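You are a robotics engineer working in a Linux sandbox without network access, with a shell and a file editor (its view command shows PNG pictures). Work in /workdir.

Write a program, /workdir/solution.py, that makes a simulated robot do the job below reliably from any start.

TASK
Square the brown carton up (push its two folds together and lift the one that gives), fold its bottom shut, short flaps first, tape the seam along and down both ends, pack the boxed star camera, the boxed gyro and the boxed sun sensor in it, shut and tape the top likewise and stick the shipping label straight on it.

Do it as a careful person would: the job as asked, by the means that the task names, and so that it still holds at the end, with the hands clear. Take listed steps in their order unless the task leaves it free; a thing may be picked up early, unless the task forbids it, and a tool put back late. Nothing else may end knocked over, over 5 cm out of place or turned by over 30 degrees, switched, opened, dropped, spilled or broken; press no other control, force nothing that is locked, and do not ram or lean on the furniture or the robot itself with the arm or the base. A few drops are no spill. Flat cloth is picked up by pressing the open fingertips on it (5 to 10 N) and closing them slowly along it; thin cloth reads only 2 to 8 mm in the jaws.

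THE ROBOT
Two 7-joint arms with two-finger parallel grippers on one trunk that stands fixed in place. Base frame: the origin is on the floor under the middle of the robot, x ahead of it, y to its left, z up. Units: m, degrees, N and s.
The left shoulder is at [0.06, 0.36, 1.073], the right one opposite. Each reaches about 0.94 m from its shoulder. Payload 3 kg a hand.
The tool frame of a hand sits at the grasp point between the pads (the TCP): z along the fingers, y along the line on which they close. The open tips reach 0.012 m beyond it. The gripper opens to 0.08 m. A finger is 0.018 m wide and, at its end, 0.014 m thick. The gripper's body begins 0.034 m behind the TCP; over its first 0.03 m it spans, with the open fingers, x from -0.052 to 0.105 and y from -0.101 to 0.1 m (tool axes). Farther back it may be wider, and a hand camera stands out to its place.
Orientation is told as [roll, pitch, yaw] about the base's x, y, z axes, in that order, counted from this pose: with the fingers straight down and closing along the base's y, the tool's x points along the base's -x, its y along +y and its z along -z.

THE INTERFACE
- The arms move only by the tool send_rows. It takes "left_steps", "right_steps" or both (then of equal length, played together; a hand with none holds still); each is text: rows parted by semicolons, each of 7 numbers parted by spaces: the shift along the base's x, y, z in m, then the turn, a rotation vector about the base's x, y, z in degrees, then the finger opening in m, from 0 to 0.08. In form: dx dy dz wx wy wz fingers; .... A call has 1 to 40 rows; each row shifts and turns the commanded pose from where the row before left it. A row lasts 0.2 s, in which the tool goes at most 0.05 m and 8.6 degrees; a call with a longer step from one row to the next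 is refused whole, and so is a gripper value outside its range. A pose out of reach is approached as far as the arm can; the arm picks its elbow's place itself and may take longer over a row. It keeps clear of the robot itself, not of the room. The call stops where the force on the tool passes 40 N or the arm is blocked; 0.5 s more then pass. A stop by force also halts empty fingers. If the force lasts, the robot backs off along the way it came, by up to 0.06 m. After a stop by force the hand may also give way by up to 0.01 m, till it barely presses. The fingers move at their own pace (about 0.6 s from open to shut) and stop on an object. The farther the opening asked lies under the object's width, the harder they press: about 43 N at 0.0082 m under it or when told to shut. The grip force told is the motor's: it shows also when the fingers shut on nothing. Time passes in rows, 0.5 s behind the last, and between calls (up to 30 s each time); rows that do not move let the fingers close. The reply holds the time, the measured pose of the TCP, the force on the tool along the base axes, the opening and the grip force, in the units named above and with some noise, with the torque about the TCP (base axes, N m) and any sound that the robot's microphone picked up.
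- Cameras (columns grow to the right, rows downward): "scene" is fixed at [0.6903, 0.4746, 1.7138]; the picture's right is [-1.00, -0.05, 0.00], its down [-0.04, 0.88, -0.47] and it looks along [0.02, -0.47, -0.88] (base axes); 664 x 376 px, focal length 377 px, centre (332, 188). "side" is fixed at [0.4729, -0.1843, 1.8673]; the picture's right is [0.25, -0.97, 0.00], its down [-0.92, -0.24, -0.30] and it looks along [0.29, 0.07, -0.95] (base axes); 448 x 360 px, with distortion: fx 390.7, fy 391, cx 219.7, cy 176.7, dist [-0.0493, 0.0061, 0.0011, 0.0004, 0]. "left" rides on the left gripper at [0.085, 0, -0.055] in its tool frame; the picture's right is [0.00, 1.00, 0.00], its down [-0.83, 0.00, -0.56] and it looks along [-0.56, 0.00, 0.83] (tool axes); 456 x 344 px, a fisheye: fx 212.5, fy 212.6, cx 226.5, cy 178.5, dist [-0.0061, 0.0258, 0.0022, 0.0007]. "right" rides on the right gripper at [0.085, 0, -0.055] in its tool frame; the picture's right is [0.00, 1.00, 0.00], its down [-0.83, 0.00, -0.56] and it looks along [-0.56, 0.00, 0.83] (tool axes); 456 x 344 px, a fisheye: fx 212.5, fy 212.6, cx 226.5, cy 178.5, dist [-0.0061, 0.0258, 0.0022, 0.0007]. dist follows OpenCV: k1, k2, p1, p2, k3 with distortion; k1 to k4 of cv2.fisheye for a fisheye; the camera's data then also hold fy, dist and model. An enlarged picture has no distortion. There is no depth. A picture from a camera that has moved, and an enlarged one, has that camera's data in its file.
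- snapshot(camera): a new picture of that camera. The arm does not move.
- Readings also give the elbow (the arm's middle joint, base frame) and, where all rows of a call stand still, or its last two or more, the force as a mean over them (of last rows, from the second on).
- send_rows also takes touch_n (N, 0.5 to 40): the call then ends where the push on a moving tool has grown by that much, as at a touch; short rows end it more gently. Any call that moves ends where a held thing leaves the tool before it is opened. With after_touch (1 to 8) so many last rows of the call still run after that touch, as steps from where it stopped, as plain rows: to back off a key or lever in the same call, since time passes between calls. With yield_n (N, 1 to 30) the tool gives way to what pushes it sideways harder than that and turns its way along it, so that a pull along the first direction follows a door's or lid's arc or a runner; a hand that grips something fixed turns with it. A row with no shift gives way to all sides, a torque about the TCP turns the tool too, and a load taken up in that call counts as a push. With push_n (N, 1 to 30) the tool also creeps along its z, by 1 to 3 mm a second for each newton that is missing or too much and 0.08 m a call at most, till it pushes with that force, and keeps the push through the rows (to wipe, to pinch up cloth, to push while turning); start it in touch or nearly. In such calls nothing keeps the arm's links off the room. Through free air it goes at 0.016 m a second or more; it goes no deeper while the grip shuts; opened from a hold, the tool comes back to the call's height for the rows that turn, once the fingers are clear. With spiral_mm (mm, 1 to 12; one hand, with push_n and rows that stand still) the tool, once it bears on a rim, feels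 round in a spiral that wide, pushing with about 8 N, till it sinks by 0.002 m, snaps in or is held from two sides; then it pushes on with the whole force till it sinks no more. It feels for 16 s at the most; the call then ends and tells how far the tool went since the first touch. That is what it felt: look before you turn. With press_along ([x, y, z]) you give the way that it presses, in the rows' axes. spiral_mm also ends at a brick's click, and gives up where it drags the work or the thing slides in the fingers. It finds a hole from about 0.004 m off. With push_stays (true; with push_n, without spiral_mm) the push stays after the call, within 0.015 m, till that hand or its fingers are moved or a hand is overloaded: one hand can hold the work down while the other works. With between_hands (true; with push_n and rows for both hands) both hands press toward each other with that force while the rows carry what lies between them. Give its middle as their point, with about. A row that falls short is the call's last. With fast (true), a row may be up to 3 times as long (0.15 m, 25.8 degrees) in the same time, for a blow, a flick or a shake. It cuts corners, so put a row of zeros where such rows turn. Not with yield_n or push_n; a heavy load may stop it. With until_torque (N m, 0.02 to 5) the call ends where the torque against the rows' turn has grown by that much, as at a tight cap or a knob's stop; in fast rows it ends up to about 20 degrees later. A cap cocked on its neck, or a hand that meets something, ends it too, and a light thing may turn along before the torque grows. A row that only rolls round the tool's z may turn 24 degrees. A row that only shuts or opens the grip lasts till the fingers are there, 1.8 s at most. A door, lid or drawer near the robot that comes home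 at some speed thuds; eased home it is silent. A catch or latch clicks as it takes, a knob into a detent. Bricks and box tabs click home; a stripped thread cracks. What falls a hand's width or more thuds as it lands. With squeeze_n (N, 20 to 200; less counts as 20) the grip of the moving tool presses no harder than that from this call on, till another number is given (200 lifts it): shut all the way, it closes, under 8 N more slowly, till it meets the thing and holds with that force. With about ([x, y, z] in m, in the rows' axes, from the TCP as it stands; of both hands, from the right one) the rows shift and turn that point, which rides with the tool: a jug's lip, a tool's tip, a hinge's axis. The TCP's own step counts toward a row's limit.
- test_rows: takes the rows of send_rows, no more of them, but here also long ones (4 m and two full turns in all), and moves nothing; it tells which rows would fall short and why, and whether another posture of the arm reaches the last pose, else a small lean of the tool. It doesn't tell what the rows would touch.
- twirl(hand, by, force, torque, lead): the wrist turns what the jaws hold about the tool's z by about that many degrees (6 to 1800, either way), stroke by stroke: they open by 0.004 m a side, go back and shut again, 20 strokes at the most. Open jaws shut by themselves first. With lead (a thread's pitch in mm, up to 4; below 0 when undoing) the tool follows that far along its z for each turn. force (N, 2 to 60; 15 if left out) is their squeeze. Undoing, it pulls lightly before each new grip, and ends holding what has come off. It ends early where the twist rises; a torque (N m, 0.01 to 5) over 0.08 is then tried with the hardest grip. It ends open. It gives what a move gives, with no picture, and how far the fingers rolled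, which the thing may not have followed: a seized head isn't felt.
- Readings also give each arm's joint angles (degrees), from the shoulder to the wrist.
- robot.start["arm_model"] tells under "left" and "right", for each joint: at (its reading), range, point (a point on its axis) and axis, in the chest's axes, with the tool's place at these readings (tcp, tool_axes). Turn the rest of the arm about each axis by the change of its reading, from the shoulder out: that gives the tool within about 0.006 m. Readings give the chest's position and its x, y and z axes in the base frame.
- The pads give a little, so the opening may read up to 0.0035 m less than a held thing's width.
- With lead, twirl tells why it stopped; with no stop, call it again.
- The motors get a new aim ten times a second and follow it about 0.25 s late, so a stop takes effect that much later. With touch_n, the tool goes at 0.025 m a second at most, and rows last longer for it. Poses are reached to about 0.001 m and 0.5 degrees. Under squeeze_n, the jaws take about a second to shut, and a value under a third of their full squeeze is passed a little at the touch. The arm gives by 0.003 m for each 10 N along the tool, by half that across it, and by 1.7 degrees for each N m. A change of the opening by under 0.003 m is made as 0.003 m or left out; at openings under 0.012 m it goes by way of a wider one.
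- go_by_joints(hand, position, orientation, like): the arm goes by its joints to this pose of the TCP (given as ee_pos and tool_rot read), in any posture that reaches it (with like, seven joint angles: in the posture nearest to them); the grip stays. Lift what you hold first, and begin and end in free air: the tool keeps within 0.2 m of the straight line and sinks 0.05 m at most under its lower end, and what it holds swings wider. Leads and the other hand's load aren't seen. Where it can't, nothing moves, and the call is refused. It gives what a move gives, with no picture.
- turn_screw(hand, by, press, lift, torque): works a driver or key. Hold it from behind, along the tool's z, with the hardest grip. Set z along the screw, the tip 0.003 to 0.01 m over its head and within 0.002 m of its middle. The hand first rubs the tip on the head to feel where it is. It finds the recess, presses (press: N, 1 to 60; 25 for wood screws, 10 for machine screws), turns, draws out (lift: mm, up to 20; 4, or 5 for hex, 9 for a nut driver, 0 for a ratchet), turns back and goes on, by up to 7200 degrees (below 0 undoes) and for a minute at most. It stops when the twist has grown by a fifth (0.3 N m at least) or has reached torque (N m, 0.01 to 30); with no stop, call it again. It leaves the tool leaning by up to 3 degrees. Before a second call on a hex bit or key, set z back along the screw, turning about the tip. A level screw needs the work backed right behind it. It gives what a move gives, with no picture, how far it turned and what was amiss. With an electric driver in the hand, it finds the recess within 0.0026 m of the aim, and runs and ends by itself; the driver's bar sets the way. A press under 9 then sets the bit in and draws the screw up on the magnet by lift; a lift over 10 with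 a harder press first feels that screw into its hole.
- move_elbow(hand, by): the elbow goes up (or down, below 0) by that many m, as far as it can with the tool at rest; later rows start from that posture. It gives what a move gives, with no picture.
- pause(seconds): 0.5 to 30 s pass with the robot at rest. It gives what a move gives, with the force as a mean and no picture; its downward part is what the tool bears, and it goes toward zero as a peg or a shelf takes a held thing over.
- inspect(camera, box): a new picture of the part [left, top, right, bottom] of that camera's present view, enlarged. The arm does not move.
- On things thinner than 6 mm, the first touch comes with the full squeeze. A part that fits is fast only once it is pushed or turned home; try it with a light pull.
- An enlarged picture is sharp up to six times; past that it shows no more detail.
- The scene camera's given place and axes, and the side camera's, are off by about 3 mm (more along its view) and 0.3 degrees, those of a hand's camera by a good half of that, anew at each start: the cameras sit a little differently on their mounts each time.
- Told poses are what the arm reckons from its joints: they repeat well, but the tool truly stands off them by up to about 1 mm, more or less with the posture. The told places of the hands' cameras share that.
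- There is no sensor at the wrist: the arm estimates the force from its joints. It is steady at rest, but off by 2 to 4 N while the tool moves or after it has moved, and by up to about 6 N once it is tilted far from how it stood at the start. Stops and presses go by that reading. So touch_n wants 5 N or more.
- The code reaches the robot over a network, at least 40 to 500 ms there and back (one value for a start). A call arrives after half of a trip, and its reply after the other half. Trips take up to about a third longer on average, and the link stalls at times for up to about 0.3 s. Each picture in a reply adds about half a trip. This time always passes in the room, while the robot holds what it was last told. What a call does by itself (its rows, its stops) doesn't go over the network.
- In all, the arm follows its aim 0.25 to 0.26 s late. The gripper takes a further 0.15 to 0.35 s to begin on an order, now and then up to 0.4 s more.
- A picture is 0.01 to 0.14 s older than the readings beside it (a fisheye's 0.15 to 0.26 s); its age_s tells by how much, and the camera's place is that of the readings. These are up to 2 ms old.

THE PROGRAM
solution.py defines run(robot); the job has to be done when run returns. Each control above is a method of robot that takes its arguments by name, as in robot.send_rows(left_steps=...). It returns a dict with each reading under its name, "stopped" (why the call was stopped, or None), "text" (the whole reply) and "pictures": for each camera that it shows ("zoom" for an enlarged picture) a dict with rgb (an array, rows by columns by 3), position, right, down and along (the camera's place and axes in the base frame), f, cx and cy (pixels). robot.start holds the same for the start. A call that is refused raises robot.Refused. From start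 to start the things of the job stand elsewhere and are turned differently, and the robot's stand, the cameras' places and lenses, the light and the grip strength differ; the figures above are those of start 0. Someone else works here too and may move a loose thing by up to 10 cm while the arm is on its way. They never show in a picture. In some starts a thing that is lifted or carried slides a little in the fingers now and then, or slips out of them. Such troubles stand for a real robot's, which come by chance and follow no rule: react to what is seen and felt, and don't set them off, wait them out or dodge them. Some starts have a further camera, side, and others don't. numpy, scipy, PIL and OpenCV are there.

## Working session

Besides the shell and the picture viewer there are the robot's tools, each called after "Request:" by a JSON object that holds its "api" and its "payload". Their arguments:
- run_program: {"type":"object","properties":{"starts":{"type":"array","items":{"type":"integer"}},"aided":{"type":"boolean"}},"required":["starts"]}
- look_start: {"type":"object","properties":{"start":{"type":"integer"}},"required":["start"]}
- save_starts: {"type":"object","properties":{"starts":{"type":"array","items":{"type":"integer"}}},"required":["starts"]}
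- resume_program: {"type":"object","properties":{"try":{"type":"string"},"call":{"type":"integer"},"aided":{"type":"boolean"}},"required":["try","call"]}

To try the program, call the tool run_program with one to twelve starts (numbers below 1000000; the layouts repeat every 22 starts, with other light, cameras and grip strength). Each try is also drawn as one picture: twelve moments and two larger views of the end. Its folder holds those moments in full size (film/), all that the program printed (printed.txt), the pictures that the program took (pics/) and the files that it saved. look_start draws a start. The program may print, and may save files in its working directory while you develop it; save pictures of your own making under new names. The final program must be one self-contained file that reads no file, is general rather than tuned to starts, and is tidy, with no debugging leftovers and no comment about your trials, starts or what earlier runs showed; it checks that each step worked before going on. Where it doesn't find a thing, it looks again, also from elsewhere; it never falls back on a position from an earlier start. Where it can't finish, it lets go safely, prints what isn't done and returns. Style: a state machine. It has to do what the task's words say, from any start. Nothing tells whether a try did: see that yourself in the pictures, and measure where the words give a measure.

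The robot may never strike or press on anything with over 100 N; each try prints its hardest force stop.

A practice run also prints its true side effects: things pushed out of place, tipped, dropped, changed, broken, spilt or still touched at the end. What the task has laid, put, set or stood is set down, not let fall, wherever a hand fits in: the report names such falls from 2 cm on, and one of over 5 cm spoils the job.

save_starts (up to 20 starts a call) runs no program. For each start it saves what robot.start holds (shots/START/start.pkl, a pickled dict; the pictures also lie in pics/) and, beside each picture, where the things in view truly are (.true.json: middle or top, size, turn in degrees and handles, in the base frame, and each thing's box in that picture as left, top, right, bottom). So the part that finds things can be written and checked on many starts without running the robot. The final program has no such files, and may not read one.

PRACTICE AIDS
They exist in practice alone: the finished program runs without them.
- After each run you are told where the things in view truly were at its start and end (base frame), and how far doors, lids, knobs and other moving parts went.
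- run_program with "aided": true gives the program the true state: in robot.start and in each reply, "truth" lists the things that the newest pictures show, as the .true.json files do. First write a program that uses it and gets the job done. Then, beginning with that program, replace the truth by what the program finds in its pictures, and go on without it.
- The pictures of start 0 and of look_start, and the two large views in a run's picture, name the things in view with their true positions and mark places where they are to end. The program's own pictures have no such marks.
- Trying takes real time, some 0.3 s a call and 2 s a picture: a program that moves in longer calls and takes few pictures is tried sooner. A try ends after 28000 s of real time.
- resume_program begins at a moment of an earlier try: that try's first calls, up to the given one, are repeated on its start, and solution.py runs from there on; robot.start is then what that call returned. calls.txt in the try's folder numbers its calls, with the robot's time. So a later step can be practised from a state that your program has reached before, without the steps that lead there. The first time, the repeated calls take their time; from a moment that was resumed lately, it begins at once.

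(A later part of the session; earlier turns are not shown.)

View /workdir/v/a.png

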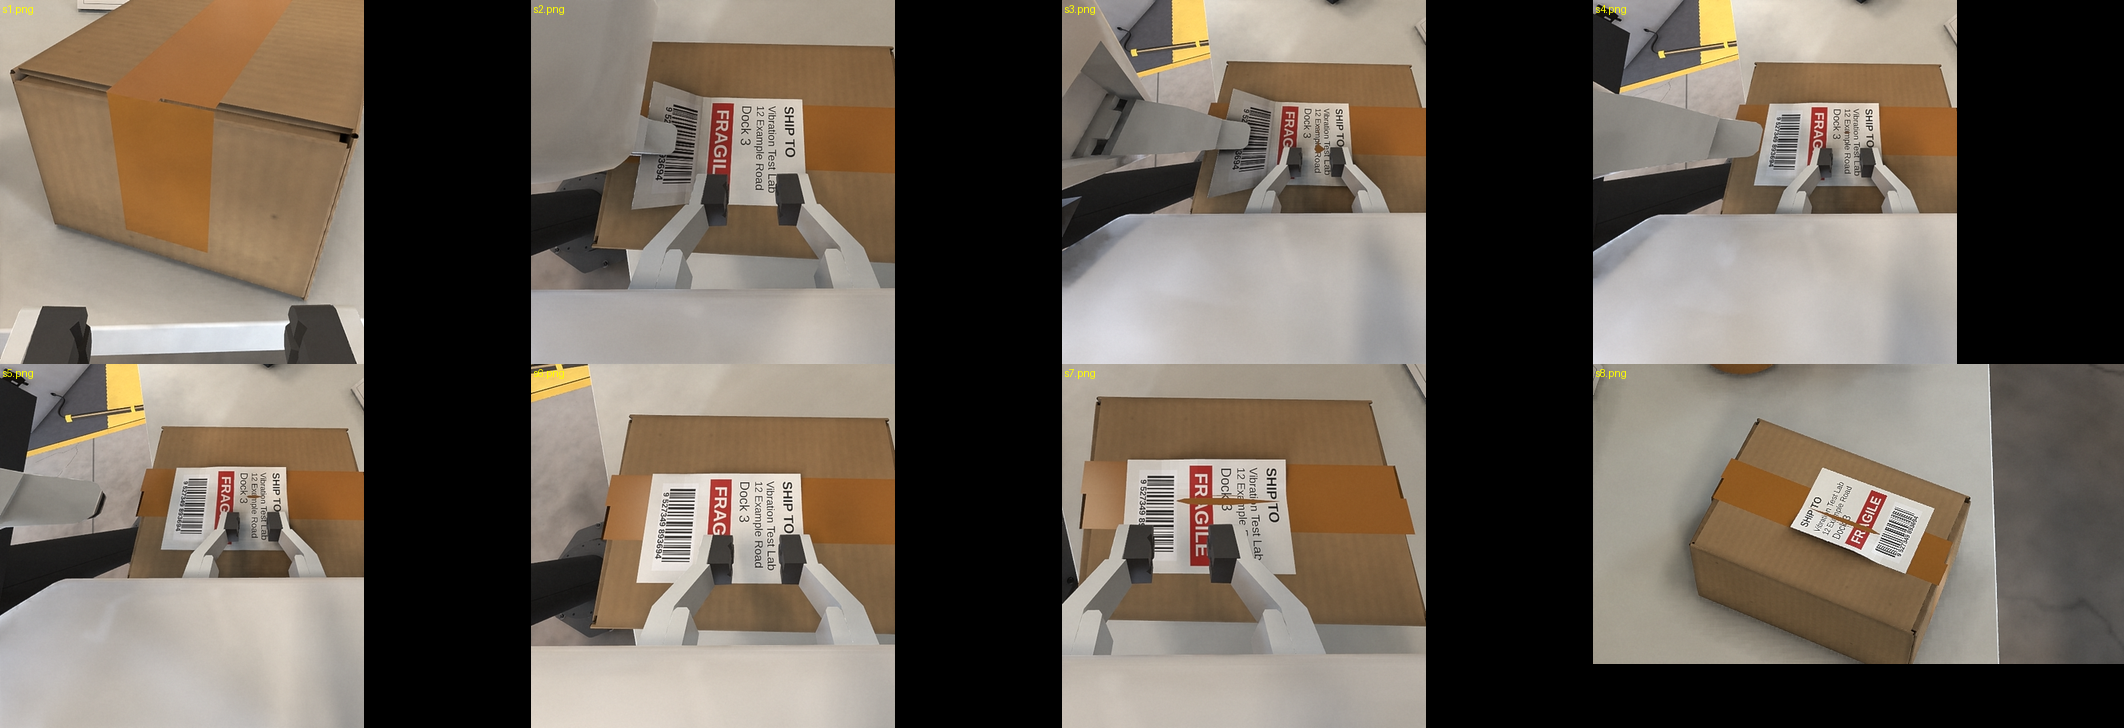

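```bash
cd /workdir; ls; cat lib.py; cat kin.py
```

```text
__pycache__
cmdlog.pkl
dev.py
g1.py
kin.py
lay.py
laymap.py
lib.py
mont.py
pics
runs
shots
solution.py
start0
summ.py
t1.py
t2.py
t3.py
t4.py
t5.py
t6.py
t7.py
t8.py
t9.py
v
"""Development helpers (not part of the final program)."""
import numpy as np, time, pickle, cv2
from PIL import Image
from scipy.spatial.transform import Rotation as Rot, Slerp
np.set_printoptions(precision=4, suppress=True, linewidth=200)
R0 = np.diag([-1., 1., -1.])
TZ = 0.74
def A(*a): return np.array(a, float)
def rx(d): return Rot.from_euler('x', d, degrees=True).as_matrix()
def ry(d): return Rot.from_euler('y', d, degrees=True).as_matrix()
def rz(d): return Rot.from_euler('z', d, degrees=True).as_matrix()
def rpy(r, p, y): return Rot.from_euler('xyz', [r, p, y], degrees=True).as_matrix() @ R0
def to_rpy(R): return Rot.from_matrix(R @ R0).as_euler('xyz', degrees=True)
def rotvec(R): return np.degrees(Rot.from_matrix(R).as_rotvec())
def unit(v): v = np.asarray(v, float); return v / np.linalg.norm(v)
def frame(z, y):
    z = unit(z); y = np.asarray(y, float); y = unit(y - z * (y @ z))
    return np.column_stack([np.cross(y, z), y, z])

class Cam:
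    def __init__(s, p):
        s.p = p; s.o = np.array(p['position'], float)
        M = np.column_stack([p['right'], p['down'], p['along']]).astype(float)
        u, _, vt = np.linalg.svd(M); s.R = u @ vt
        s.K = np.array([[p['f'], 0, p['cx']], [0, p.get('fy', p['f']), p['cy']], [0, 0, 1.]])
        s.model = p.get('model'); s.d = np.array(p['dist'], float) if p.get('dist') is not None else None
        s.rgb = p.get('rgb')
    def proj(s, P):
        P = np.asarray(P, float); Q = ((P.reshape(-1, 3) - s.o) @ s.R)
        if s.model == 'fisheye':
            r = np.hypot(Q[:, 0], Q[:, 1]) + 1e-12; t = np.arctan2(r, Q[:, 2]); k = s.d
            td = t * (1 + k[0] * t**2 + k[1] * t**4 + k[2] * t**6 + k[3] * t**8)
            xy = Q[:, :2] * (td / r)[:, None]
        elif s.d is not None:
            xy = cv2.projectPoints(Q, np.zeros(3), np.zeros(3), np.eye(3), s.d)[0].reshape(-1, 2)
        else: xy = Q[:, :2] / Q[:, 2:]
        return (xy * [s.K[0, 0], s.K[1, 1]] + s.K[:2, 2]).reshape(P.shape[:-1] + (2,))
    def ray(s, uv):
        uv = np.asarray(uv, float); U = uv.reshape(-1, 1, 2)
        if s.model == 'fisheye': xy = cv2.fisheye.undistortPoints(U, s.K, s.d).reshape(-1, 2)
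        elif s.d is not None: xy = cv2.undistortPoints(U, s.K, s.d).reshape(-1, 2)
        else: xy = (U.reshape(-1, 2) - s.K[:2, 2]) / [s.K[0, 0], s.K[1, 1]]
        return (np.column_stack([xy, np.ones(len(xy))]) @ s.R.T).reshape(uv.shape[:-1] + (3,))
    def at_z(s, uv, z):
        d = s.ray(uv); return s.o + d * ((z - s.o[2]) / d[..., 2:])
    def at_plane(s, uv, p0, n):
        d = s.ray(uv); return s.o + d * (((np.asarray(p0) - s.o) @ n) / (d @ n))[..., None]

def loadcam(path):
    import json
    p = json.load(open(path + '.json')); p['rgb'] = np.array(Image.open(path + '.png').convert('RGB'))
    return Cam(p)

def triang(cams, uvs):
    M = np.zeros((3, 3)); b = np.zeros(3)
    for c, uv in zip(cams, uvs):
        d = unit(c.ray(uv)); Pm = np.eye(3) - np.outer(d, d); M += Pm; b += Pm @ c.o
    return np.linalg.solve(M, b)

def ortho(cam, origin, ex, ey, w, h, res):
    u, v = np.meshgrid(np.arange(w), np.arange(h))
    P = np.asarray(origin) + (u[..., None] - w / 2) * res * np.asarray(ex) + (v[..., None] - h / 2) * res * np.asarray(ey)
    m = (cam.proj(P) - 0.5).astype(np.float32)
    return cv2.remap(cam.rgb, m[..., 0], m[..., 1], cv2.INTER_CUBIC)

class Bot:
    def __init__(s, robot):
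        s.r = robot; s.last = dict(robot.start); s.n = 0; s.t0 = time.time()
        if 'left_ee_pos' not in s.last: s.upd(robot.pause(seconds=0.5))
        s.cmd = {h: s.meas(h) for h in ('left', 'right')}
        s.g = {h: (0.08 if s.last[h + '_gripper_force'] < 5 else 0.0) for h in ('left', 'right')}
        for h in s.g:
            if s.last[h + '_gripper_force'] < 5: s.g[h] = min(0.08, max(0, s.last[h + '_grip_width']))
        import os
        if s.last['t'] > 1 and os.path.exists('/workdir/cmdlog.pkl'):
            best = None
            with open('/workdir/cmdlog.pkl', 'rb') as f:
                while True:
                    try: t, m, cmd, g = pickle.load(f)
                    except Exception: break
                    e = np.abs(m - np.r_[s.meas('left')[0], s.meas('right')[0]]).max()
                    if abs(t - s.last['t']) < 2.5 and e < 0.001 and (best is None or abs(t - s.last['t']) <= best[0]): best = (abs(t - s.last['t']), cmd, g)
            if best: s.cmd, s.g = best[1], best[2]; print('cmd restored')
        s.cams = {k: Cam(v) for k, v in robot.start.get('pictures', {}).items()}
    def upd(s, r):
        s.last.update(r); return r
    def meas(s, h): return np.array(s.last[h + '_ee_pos'], float), rpy(*s.last[h + '_tool_rot'])
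    def q(s, h): return np.array(s.last[h + '_joint angles'], float)
    def show(s, tag='', hands=('left', 'right')):
        L = s.last
        for h in hands:
            print(f"[{s.n} t={L['t']:.1f} w={time.time()-s.t0:.0f}] {tag} {h[0].upper()} p={L[h+'_ee_pos']} r={L[h+'_tool_rot']} F={L[h+'_force']} T={L[h+'_wrist_torque']} g={L[h+'_grip_width']}/{L[h+'_gripper_force']} q={np.round(L[h+'_joint angles']).astype(int).tolist()}", flush=True)
        if L.get('stopped'): print('     STOP:', L['stopped'])
    def rows(s, paths, tag='', quiet=False, **kw):
        """paths: {hand: [(p,R,g),...]} of equal length"""
        n = len(next(iter(paths.values())))
        for i in range(0, n, 40):
            args = {}
            for h, path in paths.items():
                p, R = s.cmd[h]; out = []
                for (p2, R2, g) in path[i:i + 40]:
                    out.append(' '.join(f'{x:.5f}' for x in [*(p2 - p), *rotvec(R2 @ R.T), g])); p, R = p2, R2; s.g[h] = g
                args[h + '_steps'] = '; '.join(out); s.cmd[h] = (p, R)
            r = s.upd(s.r.send_rows(**args, **kw)); s.n += 1
            extra = [l for l in r['text'].split('\n') if not l.startswith(('t:', 'left_', 'right_', 'chest', 'left joints allow', 'right joints allow'))]
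            if extra and not quiet: print('     TEXT:', extra)
            if r['stopped'] or kw.get('push_n') or kw.get('yield_n'):
                for h in paths: s.cmd[h] = s.meas(h)
            with open('/workdir/cmdlog.pkl', 'ab') as f: pickle.dump((r['t'], np.r_[s.meas('left')[0], s.meas('right')[0]], s.cmd, s.g), f)
            if r['stopped']: break
        if not quiet: s.show(tag, list(paths))
        return r
    def go(s, left=None, right=None, v=0.2, w=35, tag='', hold=0, **kw):
        """left/right: waypoint (p,R,g) or list of them (None keeps)"""
        W = {h: (x if isinstance(x, list) else [x]) for h, x in (('left', left), ('right', right)) if x is not None}
        cur = {h: (*s.cmd[h], s.g[h]) for h in W}; paths = {h: [] for h in W}
        for k in range(max(map(len, W.values()))):
            nxt = {}; n = 1
            for h in W:
                p, R, g = W[h][k] if k < len(W[h]) else (None, None, None)
                c = cur[h]; nxt[h] = (c[0] if p is None else np.array(p, float), c[1] if R is None else R, c[2] if g is None else g)
                n = max(n, int(np.ceil(np.linalg.norm(nxt[h][0] - c[0]) / (v * 0.2) - 1e-6)), int(np.ceil(np.linalg.norm(rotvec(nxt[h][1] @ c[1].T)) / (w * 0.2) - 1e-6)))
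            for h in W:
                c, e = cur[h], nxt[h]; rv = Rot.from_matrix(e[1] @ c[1].T).as_rotvec()
                paths[h] += [(c[0] + (e[0] - c[0]) * i / n, Rot.from_rotvec(rv * i / n).as_matrix() @ c[1], e[2]) for i in range(1, n + 1)]
            cur = nxt
        for h in W: paths[h] += [paths[h][-1]] * hold
        return s.rows(paths, tag=tag, **kw)
    def save(s, p, name):
        import json
        Image.fromarray(p['rgb']).save(name + '.png')
        json.dump({k: (v.tolist() if hasattr(v, 'tolist') else v) for k, v in p.items() if k != 'rgb'}, open(name + '.json', 'w'))
        return Cam(p)
    def snap(s, cam, name):
        r = s.r.snapshot(camera=cam); s.n += 1
        if 'truth' in r: s.last['truth'] = r['truth']
        c = s.save(r['pictures'][cam], name); s.cams[cam] = c; return c
    def zoom(s, cam, box, name):
        r = s.r.inspect(camera=cam, box=[int(round(b)) for b in box]); s.n += 1
        if 'truth' in r: s.last['truth'] = r['truth']
        return s.save(r['pictures']['zoom'], name)
    def look(s, cam, P, rad, name):
        """zoom of a camera on a ball"""
        if cam in ('left', 'right') or cam not in s.cams: s.snap(cam, name + '_full')
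        c = s.cams[cam]; uv = c.proj(P); k = rad / np.linalg.norm(np.asarray(P) - c.o) * c.K[0, 0]
        H, Wd = c.rgb.shape[:2]
        return s.zoom(cam, [max(0, uv[0] - k), max(0, uv[1] - k), min(Wd, uv[0] + k), min(H, uv[1] + k)], name)
    def truth(s, pr=False):
        T = {t['name']: t for t in s.last.get('truth', [])}
        if pr:
            print('   truth:', '; '.join(f"{n.replace('brown carton ','')}: " + (f"{t['now']}" if 'now' in t else f"{t.get('centre', t.get('top'))} y{t['yaw']} t{t.get('tilt')}") for n, t in T.items() if pr is True or any(k in n for k in pr)))
        return T

def quiet_run(fn):
    """send prints to log.txt in the try's folder"""
    def run(robot):
        import sys, traceback
        so = sys.stdout; sys.stdout = open('log.txt', 'w')
        try: fn(robot)
        except Exception:
            traceback.print_exc(file=sys.stdout); so.write(traceback.format_exc()[-600:])
        finally: sys.stdout.close(); sys.stdout = so
    return run

def campose(target, eye, up=(0, 0, 1), flip=False):
    """tool pose that puts the hand camera at eye, looking at target, fingers below the line of sight"""
    al = unit(np.asarray(target) - eye); r = unit(np.cross(al, up)) * (-1 if flip else 1); d = np.cross(al, r)
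    C = np.column_stack([[0, 1, 0], [-0.8268, 0, -0.5625], [-0.5625, 0, 0.8268]])
    R = np.column_stack([r, d, al]) @ C.T
    u, _, vt = np.linalg.svd(R); R = u @ vt
    return np.asarray(eye) - R @ A(0.085, 0, -0.055), R

S=lambda d:np.sin(np.radians(d)); C=lambda d:np.cos(np.radians(d))
UP=A(0,0,1)
ROLLER=A(-0.1795,-0.0335,0)
def gunpose(centre,d,al,g=0.0,roller=ROLLER):
    u=-UP*C(al)+d*S(al); v=-d*C(al)-UP*S(al)
    R=np.column_stack([-u,v,np.cross(-u,v)])
    return (centre-R@roller,R,g)
from lib import *
_d = pickle.load(open('/workdir/shots/0/start.pkl','rb'))
CH = A(0,0,1.0732)
def _rod(a,t):
    K=np.array([[0,-a[2],a[1]],[a[2],0,-a[0]],[-a[1],a[0],0]]); return np.eye(3)+np.sin(t)*K+(1-np.cos(t))*K@K
class Arm:
    def __init__(s,h):
        m=_d['arm_model'][h]; s.h=h; s.at=np.array(m['at']); s.rng=np.array(m['range']); s.pt=np.array(m['point'])+CH
        s.ax=np.array([unit(a) for a in m['axis']]); s.tcp=np.array(m['tcp'])+CH
        u,_,vt=np.linalg.svd(np.array(m['tool_axes']).T); s.Rt=u@vt
    def fk(s,q,full=False):
        R=np.eye(3); t=np.zeros(3); P=[];X=[]
        for i in range(7):
            P.append(R@s.pt[i]+t); X.append(R@s.ax[i])
            Ri=_rod(s.ax[i],np.radians(q[i]-s.at[i])); t=t+R@(s.pt[i]-Ri@s.pt[i]); R=R@Ri
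        p=R@s.tcp+t
        if full: return p,R@s.Rt,np.array(P),np.array(X)
        return p,R@s.Rt
    def ik(s,p,R,q0,it=60,null=0.0):
        q=np.array(q0,float); mid=s.rng.mean(1); half=(s.rng[:,1]-s.rng[:,0])/2
        for k in range(it):
            pp,RR,P,X=s.fk(q,True)
            e=np.r_[p-pp,0.3*Rot.from_matrix(R@RR.T).as_rotvec()]
            J=np.vstack([np.cross(X,pp-P).T,0.3*X.T])
            if np.linalg.norm(e)<1e-4 and (null==0 or k>it//2): break
            u=(q-mid)/half; w=np.clip(1-np.abs(u)**12,0.02,1)
            Ji=(w[:,None]*J.T)@np.linalg.inv(J@(w[:,None]*J.T)+2e-4*np.eye(6))
            dq=Ji@e
            if null and k<it*0.7: dq+=(np.eye(7)-Ji@J)@(-null*u**5)
            dq*=min(1,0.3/(np.abs(dq).max()+1e-9))
            q=np.clip(q+np.degrees(dq),s.rng[:,0],s.rng[:,1])
        pp,RR=s.fk(q)
        return q,np.linalg.norm(p-pp),np.linalg.norm(rotvec(R@RR.T))
    def margin(s,q): return np.minimum(q-s.rng[:,0],s.rng[:,1]-q).min()
    def track(s,wps,q0,null=0.3,pr=True):
        q=np.array(q0,float); p,R=s.fk(q); out=[]
        for (p2,R2,*_) in wps:
            rv=Rot.from_matrix(R2@R.T).as_rotvec(); n=max(1,int(np.linalg.norm(p2-p)/0.04),int(np.linalg.norm(rv)/0.15))
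            for i in range(1,n+1):
                q,ep,er=s.ik(p+(p2-p)*i/n,Rot.from_rotvec(rv*i/n).as_matrix()@R,q,it=14,null=null)
            q,ep,er=s.ik(p2,R2,q)
            p,R=p2,R2; out.append((q,ep,er))
            if pr: print(s.h,p2,np.round(q).astype(int),f'err {ep*1000:.0f}mm {er:.0f}deg margin {s.margin(q):.0f} elbow',s.fk(q,True)[2][3].round(2))
        return out
    def sols(s,p,R,n=30,seed=0):
        g=np.random.default_rng(seed); out=[]
        for k in range(n):
            q0=g.uniform(s.rng[:,0]*0.7,s.rng[:,1]*0.8); q0[1]=abs(q0[1])*0.7;q0[0]*=0.5;q0[2]*=0.6
            q,ep,er=s.ik(p,R,q0,it=80,null=0.5)
            if ep<1e-3 and er<0.5 and all(np.abs(q-o).max()>20 for o in out): out.append(q)
        return sorted(out,key=lambda q:-s.margin(q))
L=Arm('left'); Rr=Arm('right'); ARM={'left':L,'right':Rr}
if __name__=='__main__':
    print(L.fk([5,16,8,116,97,79,-43])); print(Rr.fk([28,61,-18,60,-23,73,26]))
```

```bash
cd /workdir; cat dev.py; cat solution.py; cat lay.py; ls runs runs/039_start0
```

```text
from lib import *
up=UP
def off(p,d,g=None): return (p[0]+d,p[1],p[2] if g is None else g)
def rep(b,tag,keys=('left wall',)):
    T=b.truth(); L=b.last
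    s=' '.join(f"{n.replace('brown carton ','')}={t['now']}" for n,t in T.items() if 'now' in t and any(k in n for k in keys))
    c=T.get('brown carton',{})
    print(b.n,f"t{L['t']:.0f}",tag,s,'c',c.get('centre'),c.get('yaw'),c.get('tilt'),'| L',L['left_ee_pos'],L['left_force'],'| R',L['right_ee_pos'],L['right_force'],L['stopped'] or '',flush=True)
def square(b,c,yaw,goal,tmax=147):
    """c: front wall centre on the table; goal: (x,y) of front wall centre at the end"""
    def poses(th,ps,tl,tr,pre,lift,mix):
        M=rz(yaw*(1-mix)); a=M[:,0]; l=M[:,1]
        B0=c-rz(yaw)[:,1]*0.11
        B=B0*(1-mix)+A(goal[0],goal[1]-0.11,TZ)*mix+up*(0.0035+lift)+l*0.1*S(ps)**2
        Af=B+0.22*(l*C(ps)+up*S(ps)); Cc=B+0.15*(-l*C(th-ps)+up*S(th-ps))+up*0.0035
        d=unit(Cc-Af)
        RL=frame(-l*S(tl)-up*C(tl),a); RR=frame(-l*S(tr)-up*C(tr),-a)
        return (Af+d*pre-RL@A(-0.009,0,0.012),RL,0.04),(Cc-d*pre-RR@A(-0.009,0,0.004),RR,0.04)
    l0,r0=poses(2,0,10,10,-0.007,0,0)
    b.go(left=off(l0,up*0.06),right=off(r0,up*0.06),quiet=True)
    b.go(left=off(l0,up*0.008),right=off(r0,up*0.008),v=0.1,quiet=True)
    b.go(left=l0,right=off(r0,up*0.001),v=0.015,quiet=True); rep(b,'down')
    cur=A(2,0,10,10,0.01,0,0)
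    l1,r1=poses(*cur); b.go(left=l1,right=r1,v=0.02,quiet=True,hold=1); rep(b,'push')
    def arc(*k,v=0.06):
        nonlocal cur
        ks=np.linspace(cur,A(*k),6)[1:]; cur=A(*k); P=[poses(*x) for x in ks]
        b.go(left=[p[0] for p in P],right=[p[1] for p in P],v=v,quiet=True,hold=1); rep(b,f'arc {k[:2]}')
    for k in ((10,0,10,10,0.01,0,0),(30,0,10,15,0.005,0,0),(55,2,14,20,0.002,0,0),(90,15,28,20,0,0.005,0),(115,32,33,13,0,0.01,1),(tmax,tmax-88,38,-9,0,0.01,1)): arc(*k)
    for k in ((115,30,35,13,0,0.003,1),(100,14,36,20,0,0,1),(90,8,33,20,0,0,1),(85,8,30,20,-0.02,0,1)): arc(*k)
    b.go(left=off(b.cmd['left']+(0.04,),A(0,0.02,0.05)),right=off(b.cmd['right']+(0.04,),A(0,-0.03,0.02)),quiet=True); rep(b,'free')
def tippose(P,side,phi,half=0.1135,tilt=45,g=0.03,M=np.eye(3)):
    n=M@A(0,side,0); w=M@A(S(phi),0,-C(phi))
    z=w*C(tilt)-n*S(tilt); x=w*S(tilt)+n*C(tilt)
    R=np.column_stack([x,np.cross(z,x),z])
    return (P+n*half-R@A(-0.009,0,0.012),R,g)
def tip(b,P0,P1,phi0,phi1,zmid,half=0.1135,M0=np.eye(3),M1=np.eye(3),pre=0.007):
    def both(P,phi,h,M): return dict(left=tippose(P,1,phi,h,M=M),right=tippose(P,-1,phi,h,M=M))
    b.go(**both(P0+up*0.1,phi0*0.5,half+0.04,M0),quiet=True)
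    b.go(**both(P0,phi0,half+0.015,M0),quiet=True); rep(b,'at')
    b.go(**both(P0,phi0,half-pre,M0),v=0.03,quiet=True,hold=1); rep(b,'press')
    W=[both(A(*P0[:2],zmid),phi0,half-pre,M0)]
    for s in np.linspace(0,1,7)[1:]:
        Ms=Rot.from_rotvec(Rot.from_matrix(M1@M0.T).as_rotvec()*s).as_matrix()@M0
        W.append(both(A(*(P0*(1-s)+P1*s)[:2],zmid),phi0+(phi1-phi0)*s,half-pre,Ms))
    W.append(both(P1+up*0.008,phi1,half-pre,M1))
    b.go(left=[w['left'] for w in W],right=[w['right'] for w in W],v=0.1,w=30,quiet=True); rep(b,'turned')
    b.go(**both(P1,phi1,half-pre,M1),v=0.02,quiet=True); rep(b,'set')
    b.go(**both(P1,phi1,half+0.02,M1),v=0.05,quiet=True); rep(b,'open')
    b.go(**both(P1+up*0.12,phi1*0.3,half+0.08,M1),quiet=True); rep(b,'away')
def tippress(P,n,R,fy,g):
    """tool pose that puts the tip of the finger on side fy against point P of a face with normal n"""
    c=P+n*(0.009*abs(n@R[:,0])+0.007*abs(n@R[:,1]))
    return (c-R@A(0,fy*(g/2+0.007),0.012),R,g)
def shortpose(O,M,side,beta,r,t,gap=0.0):
    """O: middle of the rim; M[:,1]: along the seam, to the left"""
    e=M[:,1]*side; d=up*C(beta)-e*S(beta); n=e*C(beta)+up*S(beta)
    R=frame(-up*C(t)-e*S(t),M[:,1])
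    return tippress(O+e*0.11+d*r+n*(0.0035+gap),n,R,-side,0.08)
def longpose(O,M,side,beta,r,t,gap=0.0,g=0.08,along=0):
    """side +1: the flap on M[:,0]'s side"""
    e=M[:,0]*side; d=up*C(beta)-e*S(beta); n=e*C(beta)+up*S(beta)
    z=-up*C(t)-e*S(t); x=e*C(t)-up*S(t); R=np.column_stack([x,np.cross(z,x),z])
    P=O+up*0.004+e*0.075+d*r+n*(0.0035+gap)+M[:,1]*along
    return (P+n*0.009*abs(n@x)-R@A(0,0,0.012),R,g)
def yawturn(b,h,O0,a0,O1,a1,side=-1,hy=90):
    def ps(s,dz=0,g=0.0):
        a=a0+(a1-a0)*s; O=O0+(O1-O0)*s
        return (O+rz(a)@A(side*0.0768,0,0.068+dz),rpy(0,0,hy+a),g)
    b.go(**{h:ps(0,0.06,0.04)},quiet=True); b.go(**{h:ps(0,0,0.04)},v=0.1,quiet=True)
    b.go(**{h:ps(0,0,0)},hold=4,quiet=True); rep(b,'pinch',('bottom flap','left wall'))
    b.go(**{h:[ps(s) for s in np.linspace(0,1,9)[1:]]},v=0.1,quiet=True); rep(b,'yawed',('bottom flap','left wall'))
    b.go(**{h:ps(1,0,0.04)},hold=3,quiet=True); b.go(**{h:ps(1,0.06,0.04)},quiet=True)
def holdpose(P,lean,t,g,yv):
    z=-up*C(t)-lean*S(t); R=frame(z,yv)
    return (P+up*0.009*abs(R[2,0])-R@A(0,0,0.012),R,g)
def gunback(b,G,yaw):
    b.go(right=(G+up*0.3,rpy(0,0,yaw),0),quiet=True); b.go(right=(G+up*0.02,None,0),quiet=True); b.go(right=(G,None,0),v=0.03,quiet=True)
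    b.go(right=(G,None,0.05),hold=3,quiet=True); b.go(right=(G+up*0.25,None,0.05),quiet=True)
def splaypose(O,M,side,beta,r,t,gap=0.0,g=0.06):
    """fingertips on the inner face of a long flap leaning out by beta; camera outward"""
    e=M[:,0]*side; d=up*C(beta)+e*S(beta); n=-e*C(beta)+up*S(beta)
    z=-up*C(t)-e*S(t); x=e*C(t)-up*S(t); R=np.column_stack([x,np.cross(z,x),z])
    P=O+up*0.004+e*0.075+d*r+n*gap
    return (P+n*0.009*abs(n@x)-R@A(0,0,0.012),R,g)
def lean(yaw,t):
    """hand turned by yaw from the standard pose, pitched by t with the camera side up"""
    return rz(yaw)@ry(t)@R0
def swing(b,h,p,y0,y1,t0,t1,g=None,**k):
    p0=b.cmd[h][0]; n=max(1,int(abs(y1-y0)//40)+1)
    b.go(**{h:[(p0+(p-p0)*s,lean(y0+(y1-y0)*s,t0+(t1-t0)*s),g) for s in np.linspace(0,1,n+1)[1:]]},quiet=True,**k)
HOMEQ={'left':[-18,10,20,125,-5,65,5],'right':[18,10,-20,125,5,65,20]}
def shortflaps(b,O,M,K,hold=3,last=162):
    def mv(L,v=0.08,**k): b.go(left=[shortpose(O,M,1,*x) for x in L],right=[shortpose(O,M,-1,*x) for x in L],v=v,quiet=True,**k)
    b.go(left=off(shortpose(O,M,1,0,0.045,30,0.04),up*0.07),right=off(shortpose(O,M,-1,0,0.045,30,0.04),up*0.07),quiet=True)
    mv([(0,0.045,30,0.02)]+[(be,0.045,30) for be in range(0,61,15)]); rep(b,'60',K)
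    dn=[(be,0.045,30) for be in range(60,91,15)]+[(105,0.045,25),(120,0.045,17),(135,0.044,10),(150,0.042,3),(last,0.04,0)]
    mv(dn[:5],v=0.06); rep(b,'120',K); mv(dn[5:],v=0.06); rep(b,'down',K); b.upd(b.r.pause(seconds=hold))
    mv(dn[::-1]); rep(b,'back',K)
    b.go(left=off(b.cmd['left']+(0.08,),A(0,0.1,0.1)),right=off(b.cmd['right']+(0.08,),A(0,-0.1,0.1)),quiet=True)
def longflaps(b,O,M,K):
    def mv(L,v=0.08,**k): b.go(left=[longpose(O,M,1,*x) for x in L],right=[longpose(O,M,-1,*x) for x in L],v=v,quiet=True,**k)
    b.go(left=off(longpose(O,M,1,-35,0.06,50,0.03),up*0.07),right=off(longpose(O,M,-1,-35,0.06,50,0.03),up*0.07),quiet=True)
    mv([(-35,0.062,55,0.015)]); mv([(-20,0.06,45)]+[(be,0.05,30) for be in (0,10,20)]+[(be,0.05,35) for be in (30,45)],v=0.05); rep(b,'45',K)
    mv([(be,0.05,40) for be in (60,75,90,97)],v=0.05); rep(b,'97',K)
    b.upd(b.r.pause(seconds=5))
    mv([(be,0.05,40) for be in (75,60,45,30)],v=0.08); rep(b,'back',K)
def tape(b,O,M,K):
    d=M[:,1]; s=M[:,0]; r=0.012
    hp=lambda dz,g=0.04: holdpose(O+d*0.075+up*dz,d,30,g,s)
    h2=lambda dz: holdpose(O+s*0.055+d*0.032+up*dz,s,40,0.08,-d)
    G=lambda x,z,al: gunpose(O+d*x+up*z,d,al)
    b.go(left=hp(0.12),right=gunpose(O-d*0.1-s*0.15+up*0.1,d,30),quiet=True); b.show('ready')
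    b.go(left=hp(0.06),quiet=True); b.go(left=hp(0.0),v=0.05,quiet=True); b.go(left=hp(-0.006),v=0.02,quiet=True); rep(b,'hold',K)
    hl=hp(-0.006)
    def mv(tag,W,**k):
        r=b.go(left=hl,right=W,quiet=True,**k); rep(b,tag,K)
        p,R=b.meas('right'); c=p+R@ROLLER-O; print('      roller',round(c@d,4),round(c[2],4),round(c@s,4),b.q('right').round(),[l for l in r['text'].split('\n') if 'heard' in l])
    mv('wall',[G(-0.16,0.08,30),G(-0.145,-0.05,30)])
    mv('touch',G(-0.115,-0.05,30),v=0.02,touch_n=5)
    p,R=b.meas('right'); x0=(p+R@ROLLER-O)@d
    mv('press',G(x0+0.004,-0.05,30),v=0.02,hold=2)
    mv('up',G(x0+0.004,-0.004,30),v=0.03)
    mv('corner',[G(x0+0.006,0.006,30),G(x0+0.014,0.008,28),G(-0.1,0.003,25)],v=0.02)
    mv('top',[G(-0.06,0.003,15),G(0,0.003,5)],v=0.05)
    b.go(left=[hp(0.04),off(hp(0.05),s*0.12),off(h2(0.05),s*0.05),h2(0.01)],quiet=True); hl=h2(-0.009); mv('hold2',G(0,0.003,5),v=0.02)
    mv('top',[G(0.05,0.002,-25)],v=0.08); mv('top',[G(0.085,0.001,-55),G(0.104,0.0,-70)],v=0.08)
    mv('c1',[G(0.114,0.011,-74),G(0.128,0.008,-78),G(0.135,-0.003,-82),G(0.134,-0.014,-85)],v=0.03)
    mv('in',[G(0.119,-0.014,-85)],v=0.02)
    mv('down',[G(0.119,-0.06,-85)],v=0.03)
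    for al in (-55,-45,-35):
        mv(f'tilt{al}',[G(0.120+max(0,(al+45))*0.0004,-0.06,al)],v=0.1,w=25)
    mv('pull',G(0.17,-0.05,-35),v=0.06)
    mv('away',[G(0.17,0.1,-35)],v=0.15)
    b.go(left=[h2(0.02),off(h2(0.06),s*0.1)],quiet=True); rep(b,'free',K)
def drag(b,h,O0,a0,O1,a1,e0,half,hz,beta,hy):
    """pinch the flap on side e0 (carton frame), leaning out by beta"""
    def ps(s,dz=0,g=0.0):
        a=a0+(a1-a0)*s; O=O0+(O1-O0)*s; e=rz(a)@e0; d=up*C(beta)+e*S(beta); n=e*C(beta)-up*S(beta)
        return (O+e*half+up*hz+n*0.0018+d*(0.066+dz),frame(-d,n*hy),g)
    b.go(**{h:ps(0,0.06,0.04)},quiet=True); b.go(**{h:ps(0,0,0.04)},v=0.1,quiet=True)
    b.go(**{h:ps(0,0,0)},hold=4,quiet=True); rep(b,'pinch',('top flap',)); b.show('',[h])
    b.go(**{h:[ps(s) for s in np.linspace(0,1,9)[1:]]},v=0.1,quiet=True); rep(b,'yawed',('top flap',)); b.show('',[h])
    b.go(**{h:ps(1,0,0.04)},hold=3,quiet=True); b.go(**{h:ps(1,0.06,0.04)},quiet=True)
def joints(b,h,p,R,like):
    b.upd(b.r.go_by_joints(hand=h,position=[float(x) for x in p],orientation=[float(x) for x in to_rpy(R)],like=[float(x) for x in like])); b.n+=1; b.cmd[h]=(np.array(p,float),R)
    with open('/workdir/cmdlog.pkl', 'ab') as f: pickle.dump((b.last['t'], np.r_[b.meas('left')[0], b.meas('right')[0]], b.cmd, b.g), f)
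def pinchpose(tip,a,p,g,sg=1):
    z=a*C(p)-up*S(p); R=frame(z,(up*C(p)+a*S(p))*sg)
    return (tip-z*0.012,R,g)
import sys; sys.path.insert(0,'/workdir')
from dev import *
@quiet_run
def run(robot):
    b = Bot(robot); b.snap('scene','s0')
    def lab(tag): T=b.truth()['shipping label']; print(tag,T['centre'],T['yaw'],T['tilt'],T['foot_top_z'],b.last['left_force'],b.last['right_force'],b.last['stopped'],b.q('left').round(),b.q('right').round(),[l for l in b.last['text'].split('\n') if 'heard' in l or 'reach' in l])
    O=A(0.6655,-0.052,0.8455); a=rz(-20)[:,0]; s=rz(-20)[:,1]; F=O+a*0.05
    joints(b,'right',*campose(O-a*0.113-up*0.05,O-a*0.26-s*0.05+up*0.08),[-30,50,50,100,-30,60,-60]); b.look('right',O-a*0.113-up*0.05,0.08,'s1')
    def pose(th,p,r=0.076,dz=0,g=0.0):
        H=F+(-a*C(th)+up*S(th))*r+up*dz
        return pinchpose(H+(-a*C(p)+up*S(p))*0.026,a,p,g)
    pr=lambda x,dz,lat=-0.01,g=0.024: holdpose(O+a*x+s*lat+up*dz,-s,50,g,a)
    joints(b,'right',*off(pr(0.02,0.08),-s*0.08)[:2],[-30,50,50,100,-30,60,-60]); b.show()
    b.go(left=pinchpose(A(0.68,0.25,0.96),rz(24)[:,0],38,0),quiet=True)
    b.go(left=pose(48,38,dz=0.04),quiet=True); lab('above')
    b.go(left=[pose(48,38,dz=0.005),pose(30,42,0.075),pose(15,46,0.0755),pose(3,48,0.076)],v=0.03,w=15,quiet=True); lab('laid')
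    b.go(right=pr(0.015,0.03),v=0.1,quiet=True); b.look('right',O,0.09,'s2')
    b.go(right=pr(0.015,-0.006),v=0.03,hold=3,quiet=True); lab('press'); b.look('right',O,0.09,'s3')
    hr=pr(0.015,-0.006)
    b.go(left=pose(3,48,0.076,g=0.014),right=hr,hold=3,quiet=True); lab('open')
    p,R,g=pose(3,48,0.076,g=0.014); b.go(left=(p-R[:,2]*0.012,R,0.02),right=hr,v=0.02,quiet=True); lab('back'); b.look('right',O,0.09,'s4')
    b.go(left=(p-R[:,2]*0.03-a*0.01,R,0.02),right=hr,v=0.02,quiet=True); lab('back'); b.look('right',O,0.09,'s5')
    b.go(left=(p-R[:,2]*0.1,R,0.02),right=hr,v=0.05,quiet=True); lab('back')
    b.go(left=(A(0.55,0.3,1.05),R,0.02),right=pr(0.015,0.03),quiet=True); lab('up'); b.look('right',O,0.09,'s6')
    b.go(right=[pr(-0.026,0.03)],quiet=True);b.go(right=[pr(-0.026,-0.006)],v=0.03,hold=3,quiet=True); lab('press2')
    b.go(right=[pr(-0.026,0.05)],quiet=True); lab('up'); b.look('right',O,0.09,'s7'); b.go(right=off(pr(0,0.15),-s*0.15),quiet=True);  b.look('scene',O,0.14,'s8')
import json,glob,numpy as np
from PIL import Image,ImageDraw
from lib import *
def load(s):
    T={}
    for f in glob.glob(f'/workdir/shots/{s}/pics/*.true.json'):
        d=json.load(open(f))
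        for t in (d if isinstance(d,list) else d.get('things',d.get('truth'))): T.setdefault(t['name'],t)
    return T
if __name__=='__main__':
    T=load(0)
    for n,t in T.items(): print(n,{k:v for k,v in t.items() if k not in('name','box')})
def flat(T):
    """front wall centre, yaw(my convention) from the back wall pivot"""
    t=T['brown carton back wall']; ax=A(*t['axis']); yaw=np.degrees(np.arctan2(-ax[1],-ax[0]))
    return A(*t['pivot'][:2],TZ)+rz(yaw)[:,1]*0.26,yaw
runs:
003_start0
004_start0
005_start0
006_start0
007_start0
008_start0
009_start0
010_start0
011_start0
012_start0
013_start0
014_start0
015_start0
016_start0
017_start0
018_start0
019_start0
020_start0
021_start0
022_start0
023_start0
024_start0
025_start0
026_start0
027_start0
028_start0
029_start0
030_start0
031_start0
032_start0
033_start0
034_start0
035_start0
036_start0
037_start0
038_start0
039_start0

runs/039_start0:
calls.txt
film
film.png
log.txt
pics
printed.txt
s0.json
s0.png
s1.json
s1.png
s1_full.json
s1_full.png
s2.json
s2.png
s2_full.json
s2_full.png
s3.json
s3.png
s3_full.json
s3_full.png
s4.json
s4.png
s4_full.json
s4_full.png
s5.json
s5.png
s5_full.json
s5_full.png
s6.json
s6.png
s6_full.json
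s6_full.png
s7.json
s7.png
s7_full.json
s7_full.png
s8.json
s8.png
solution.py
```

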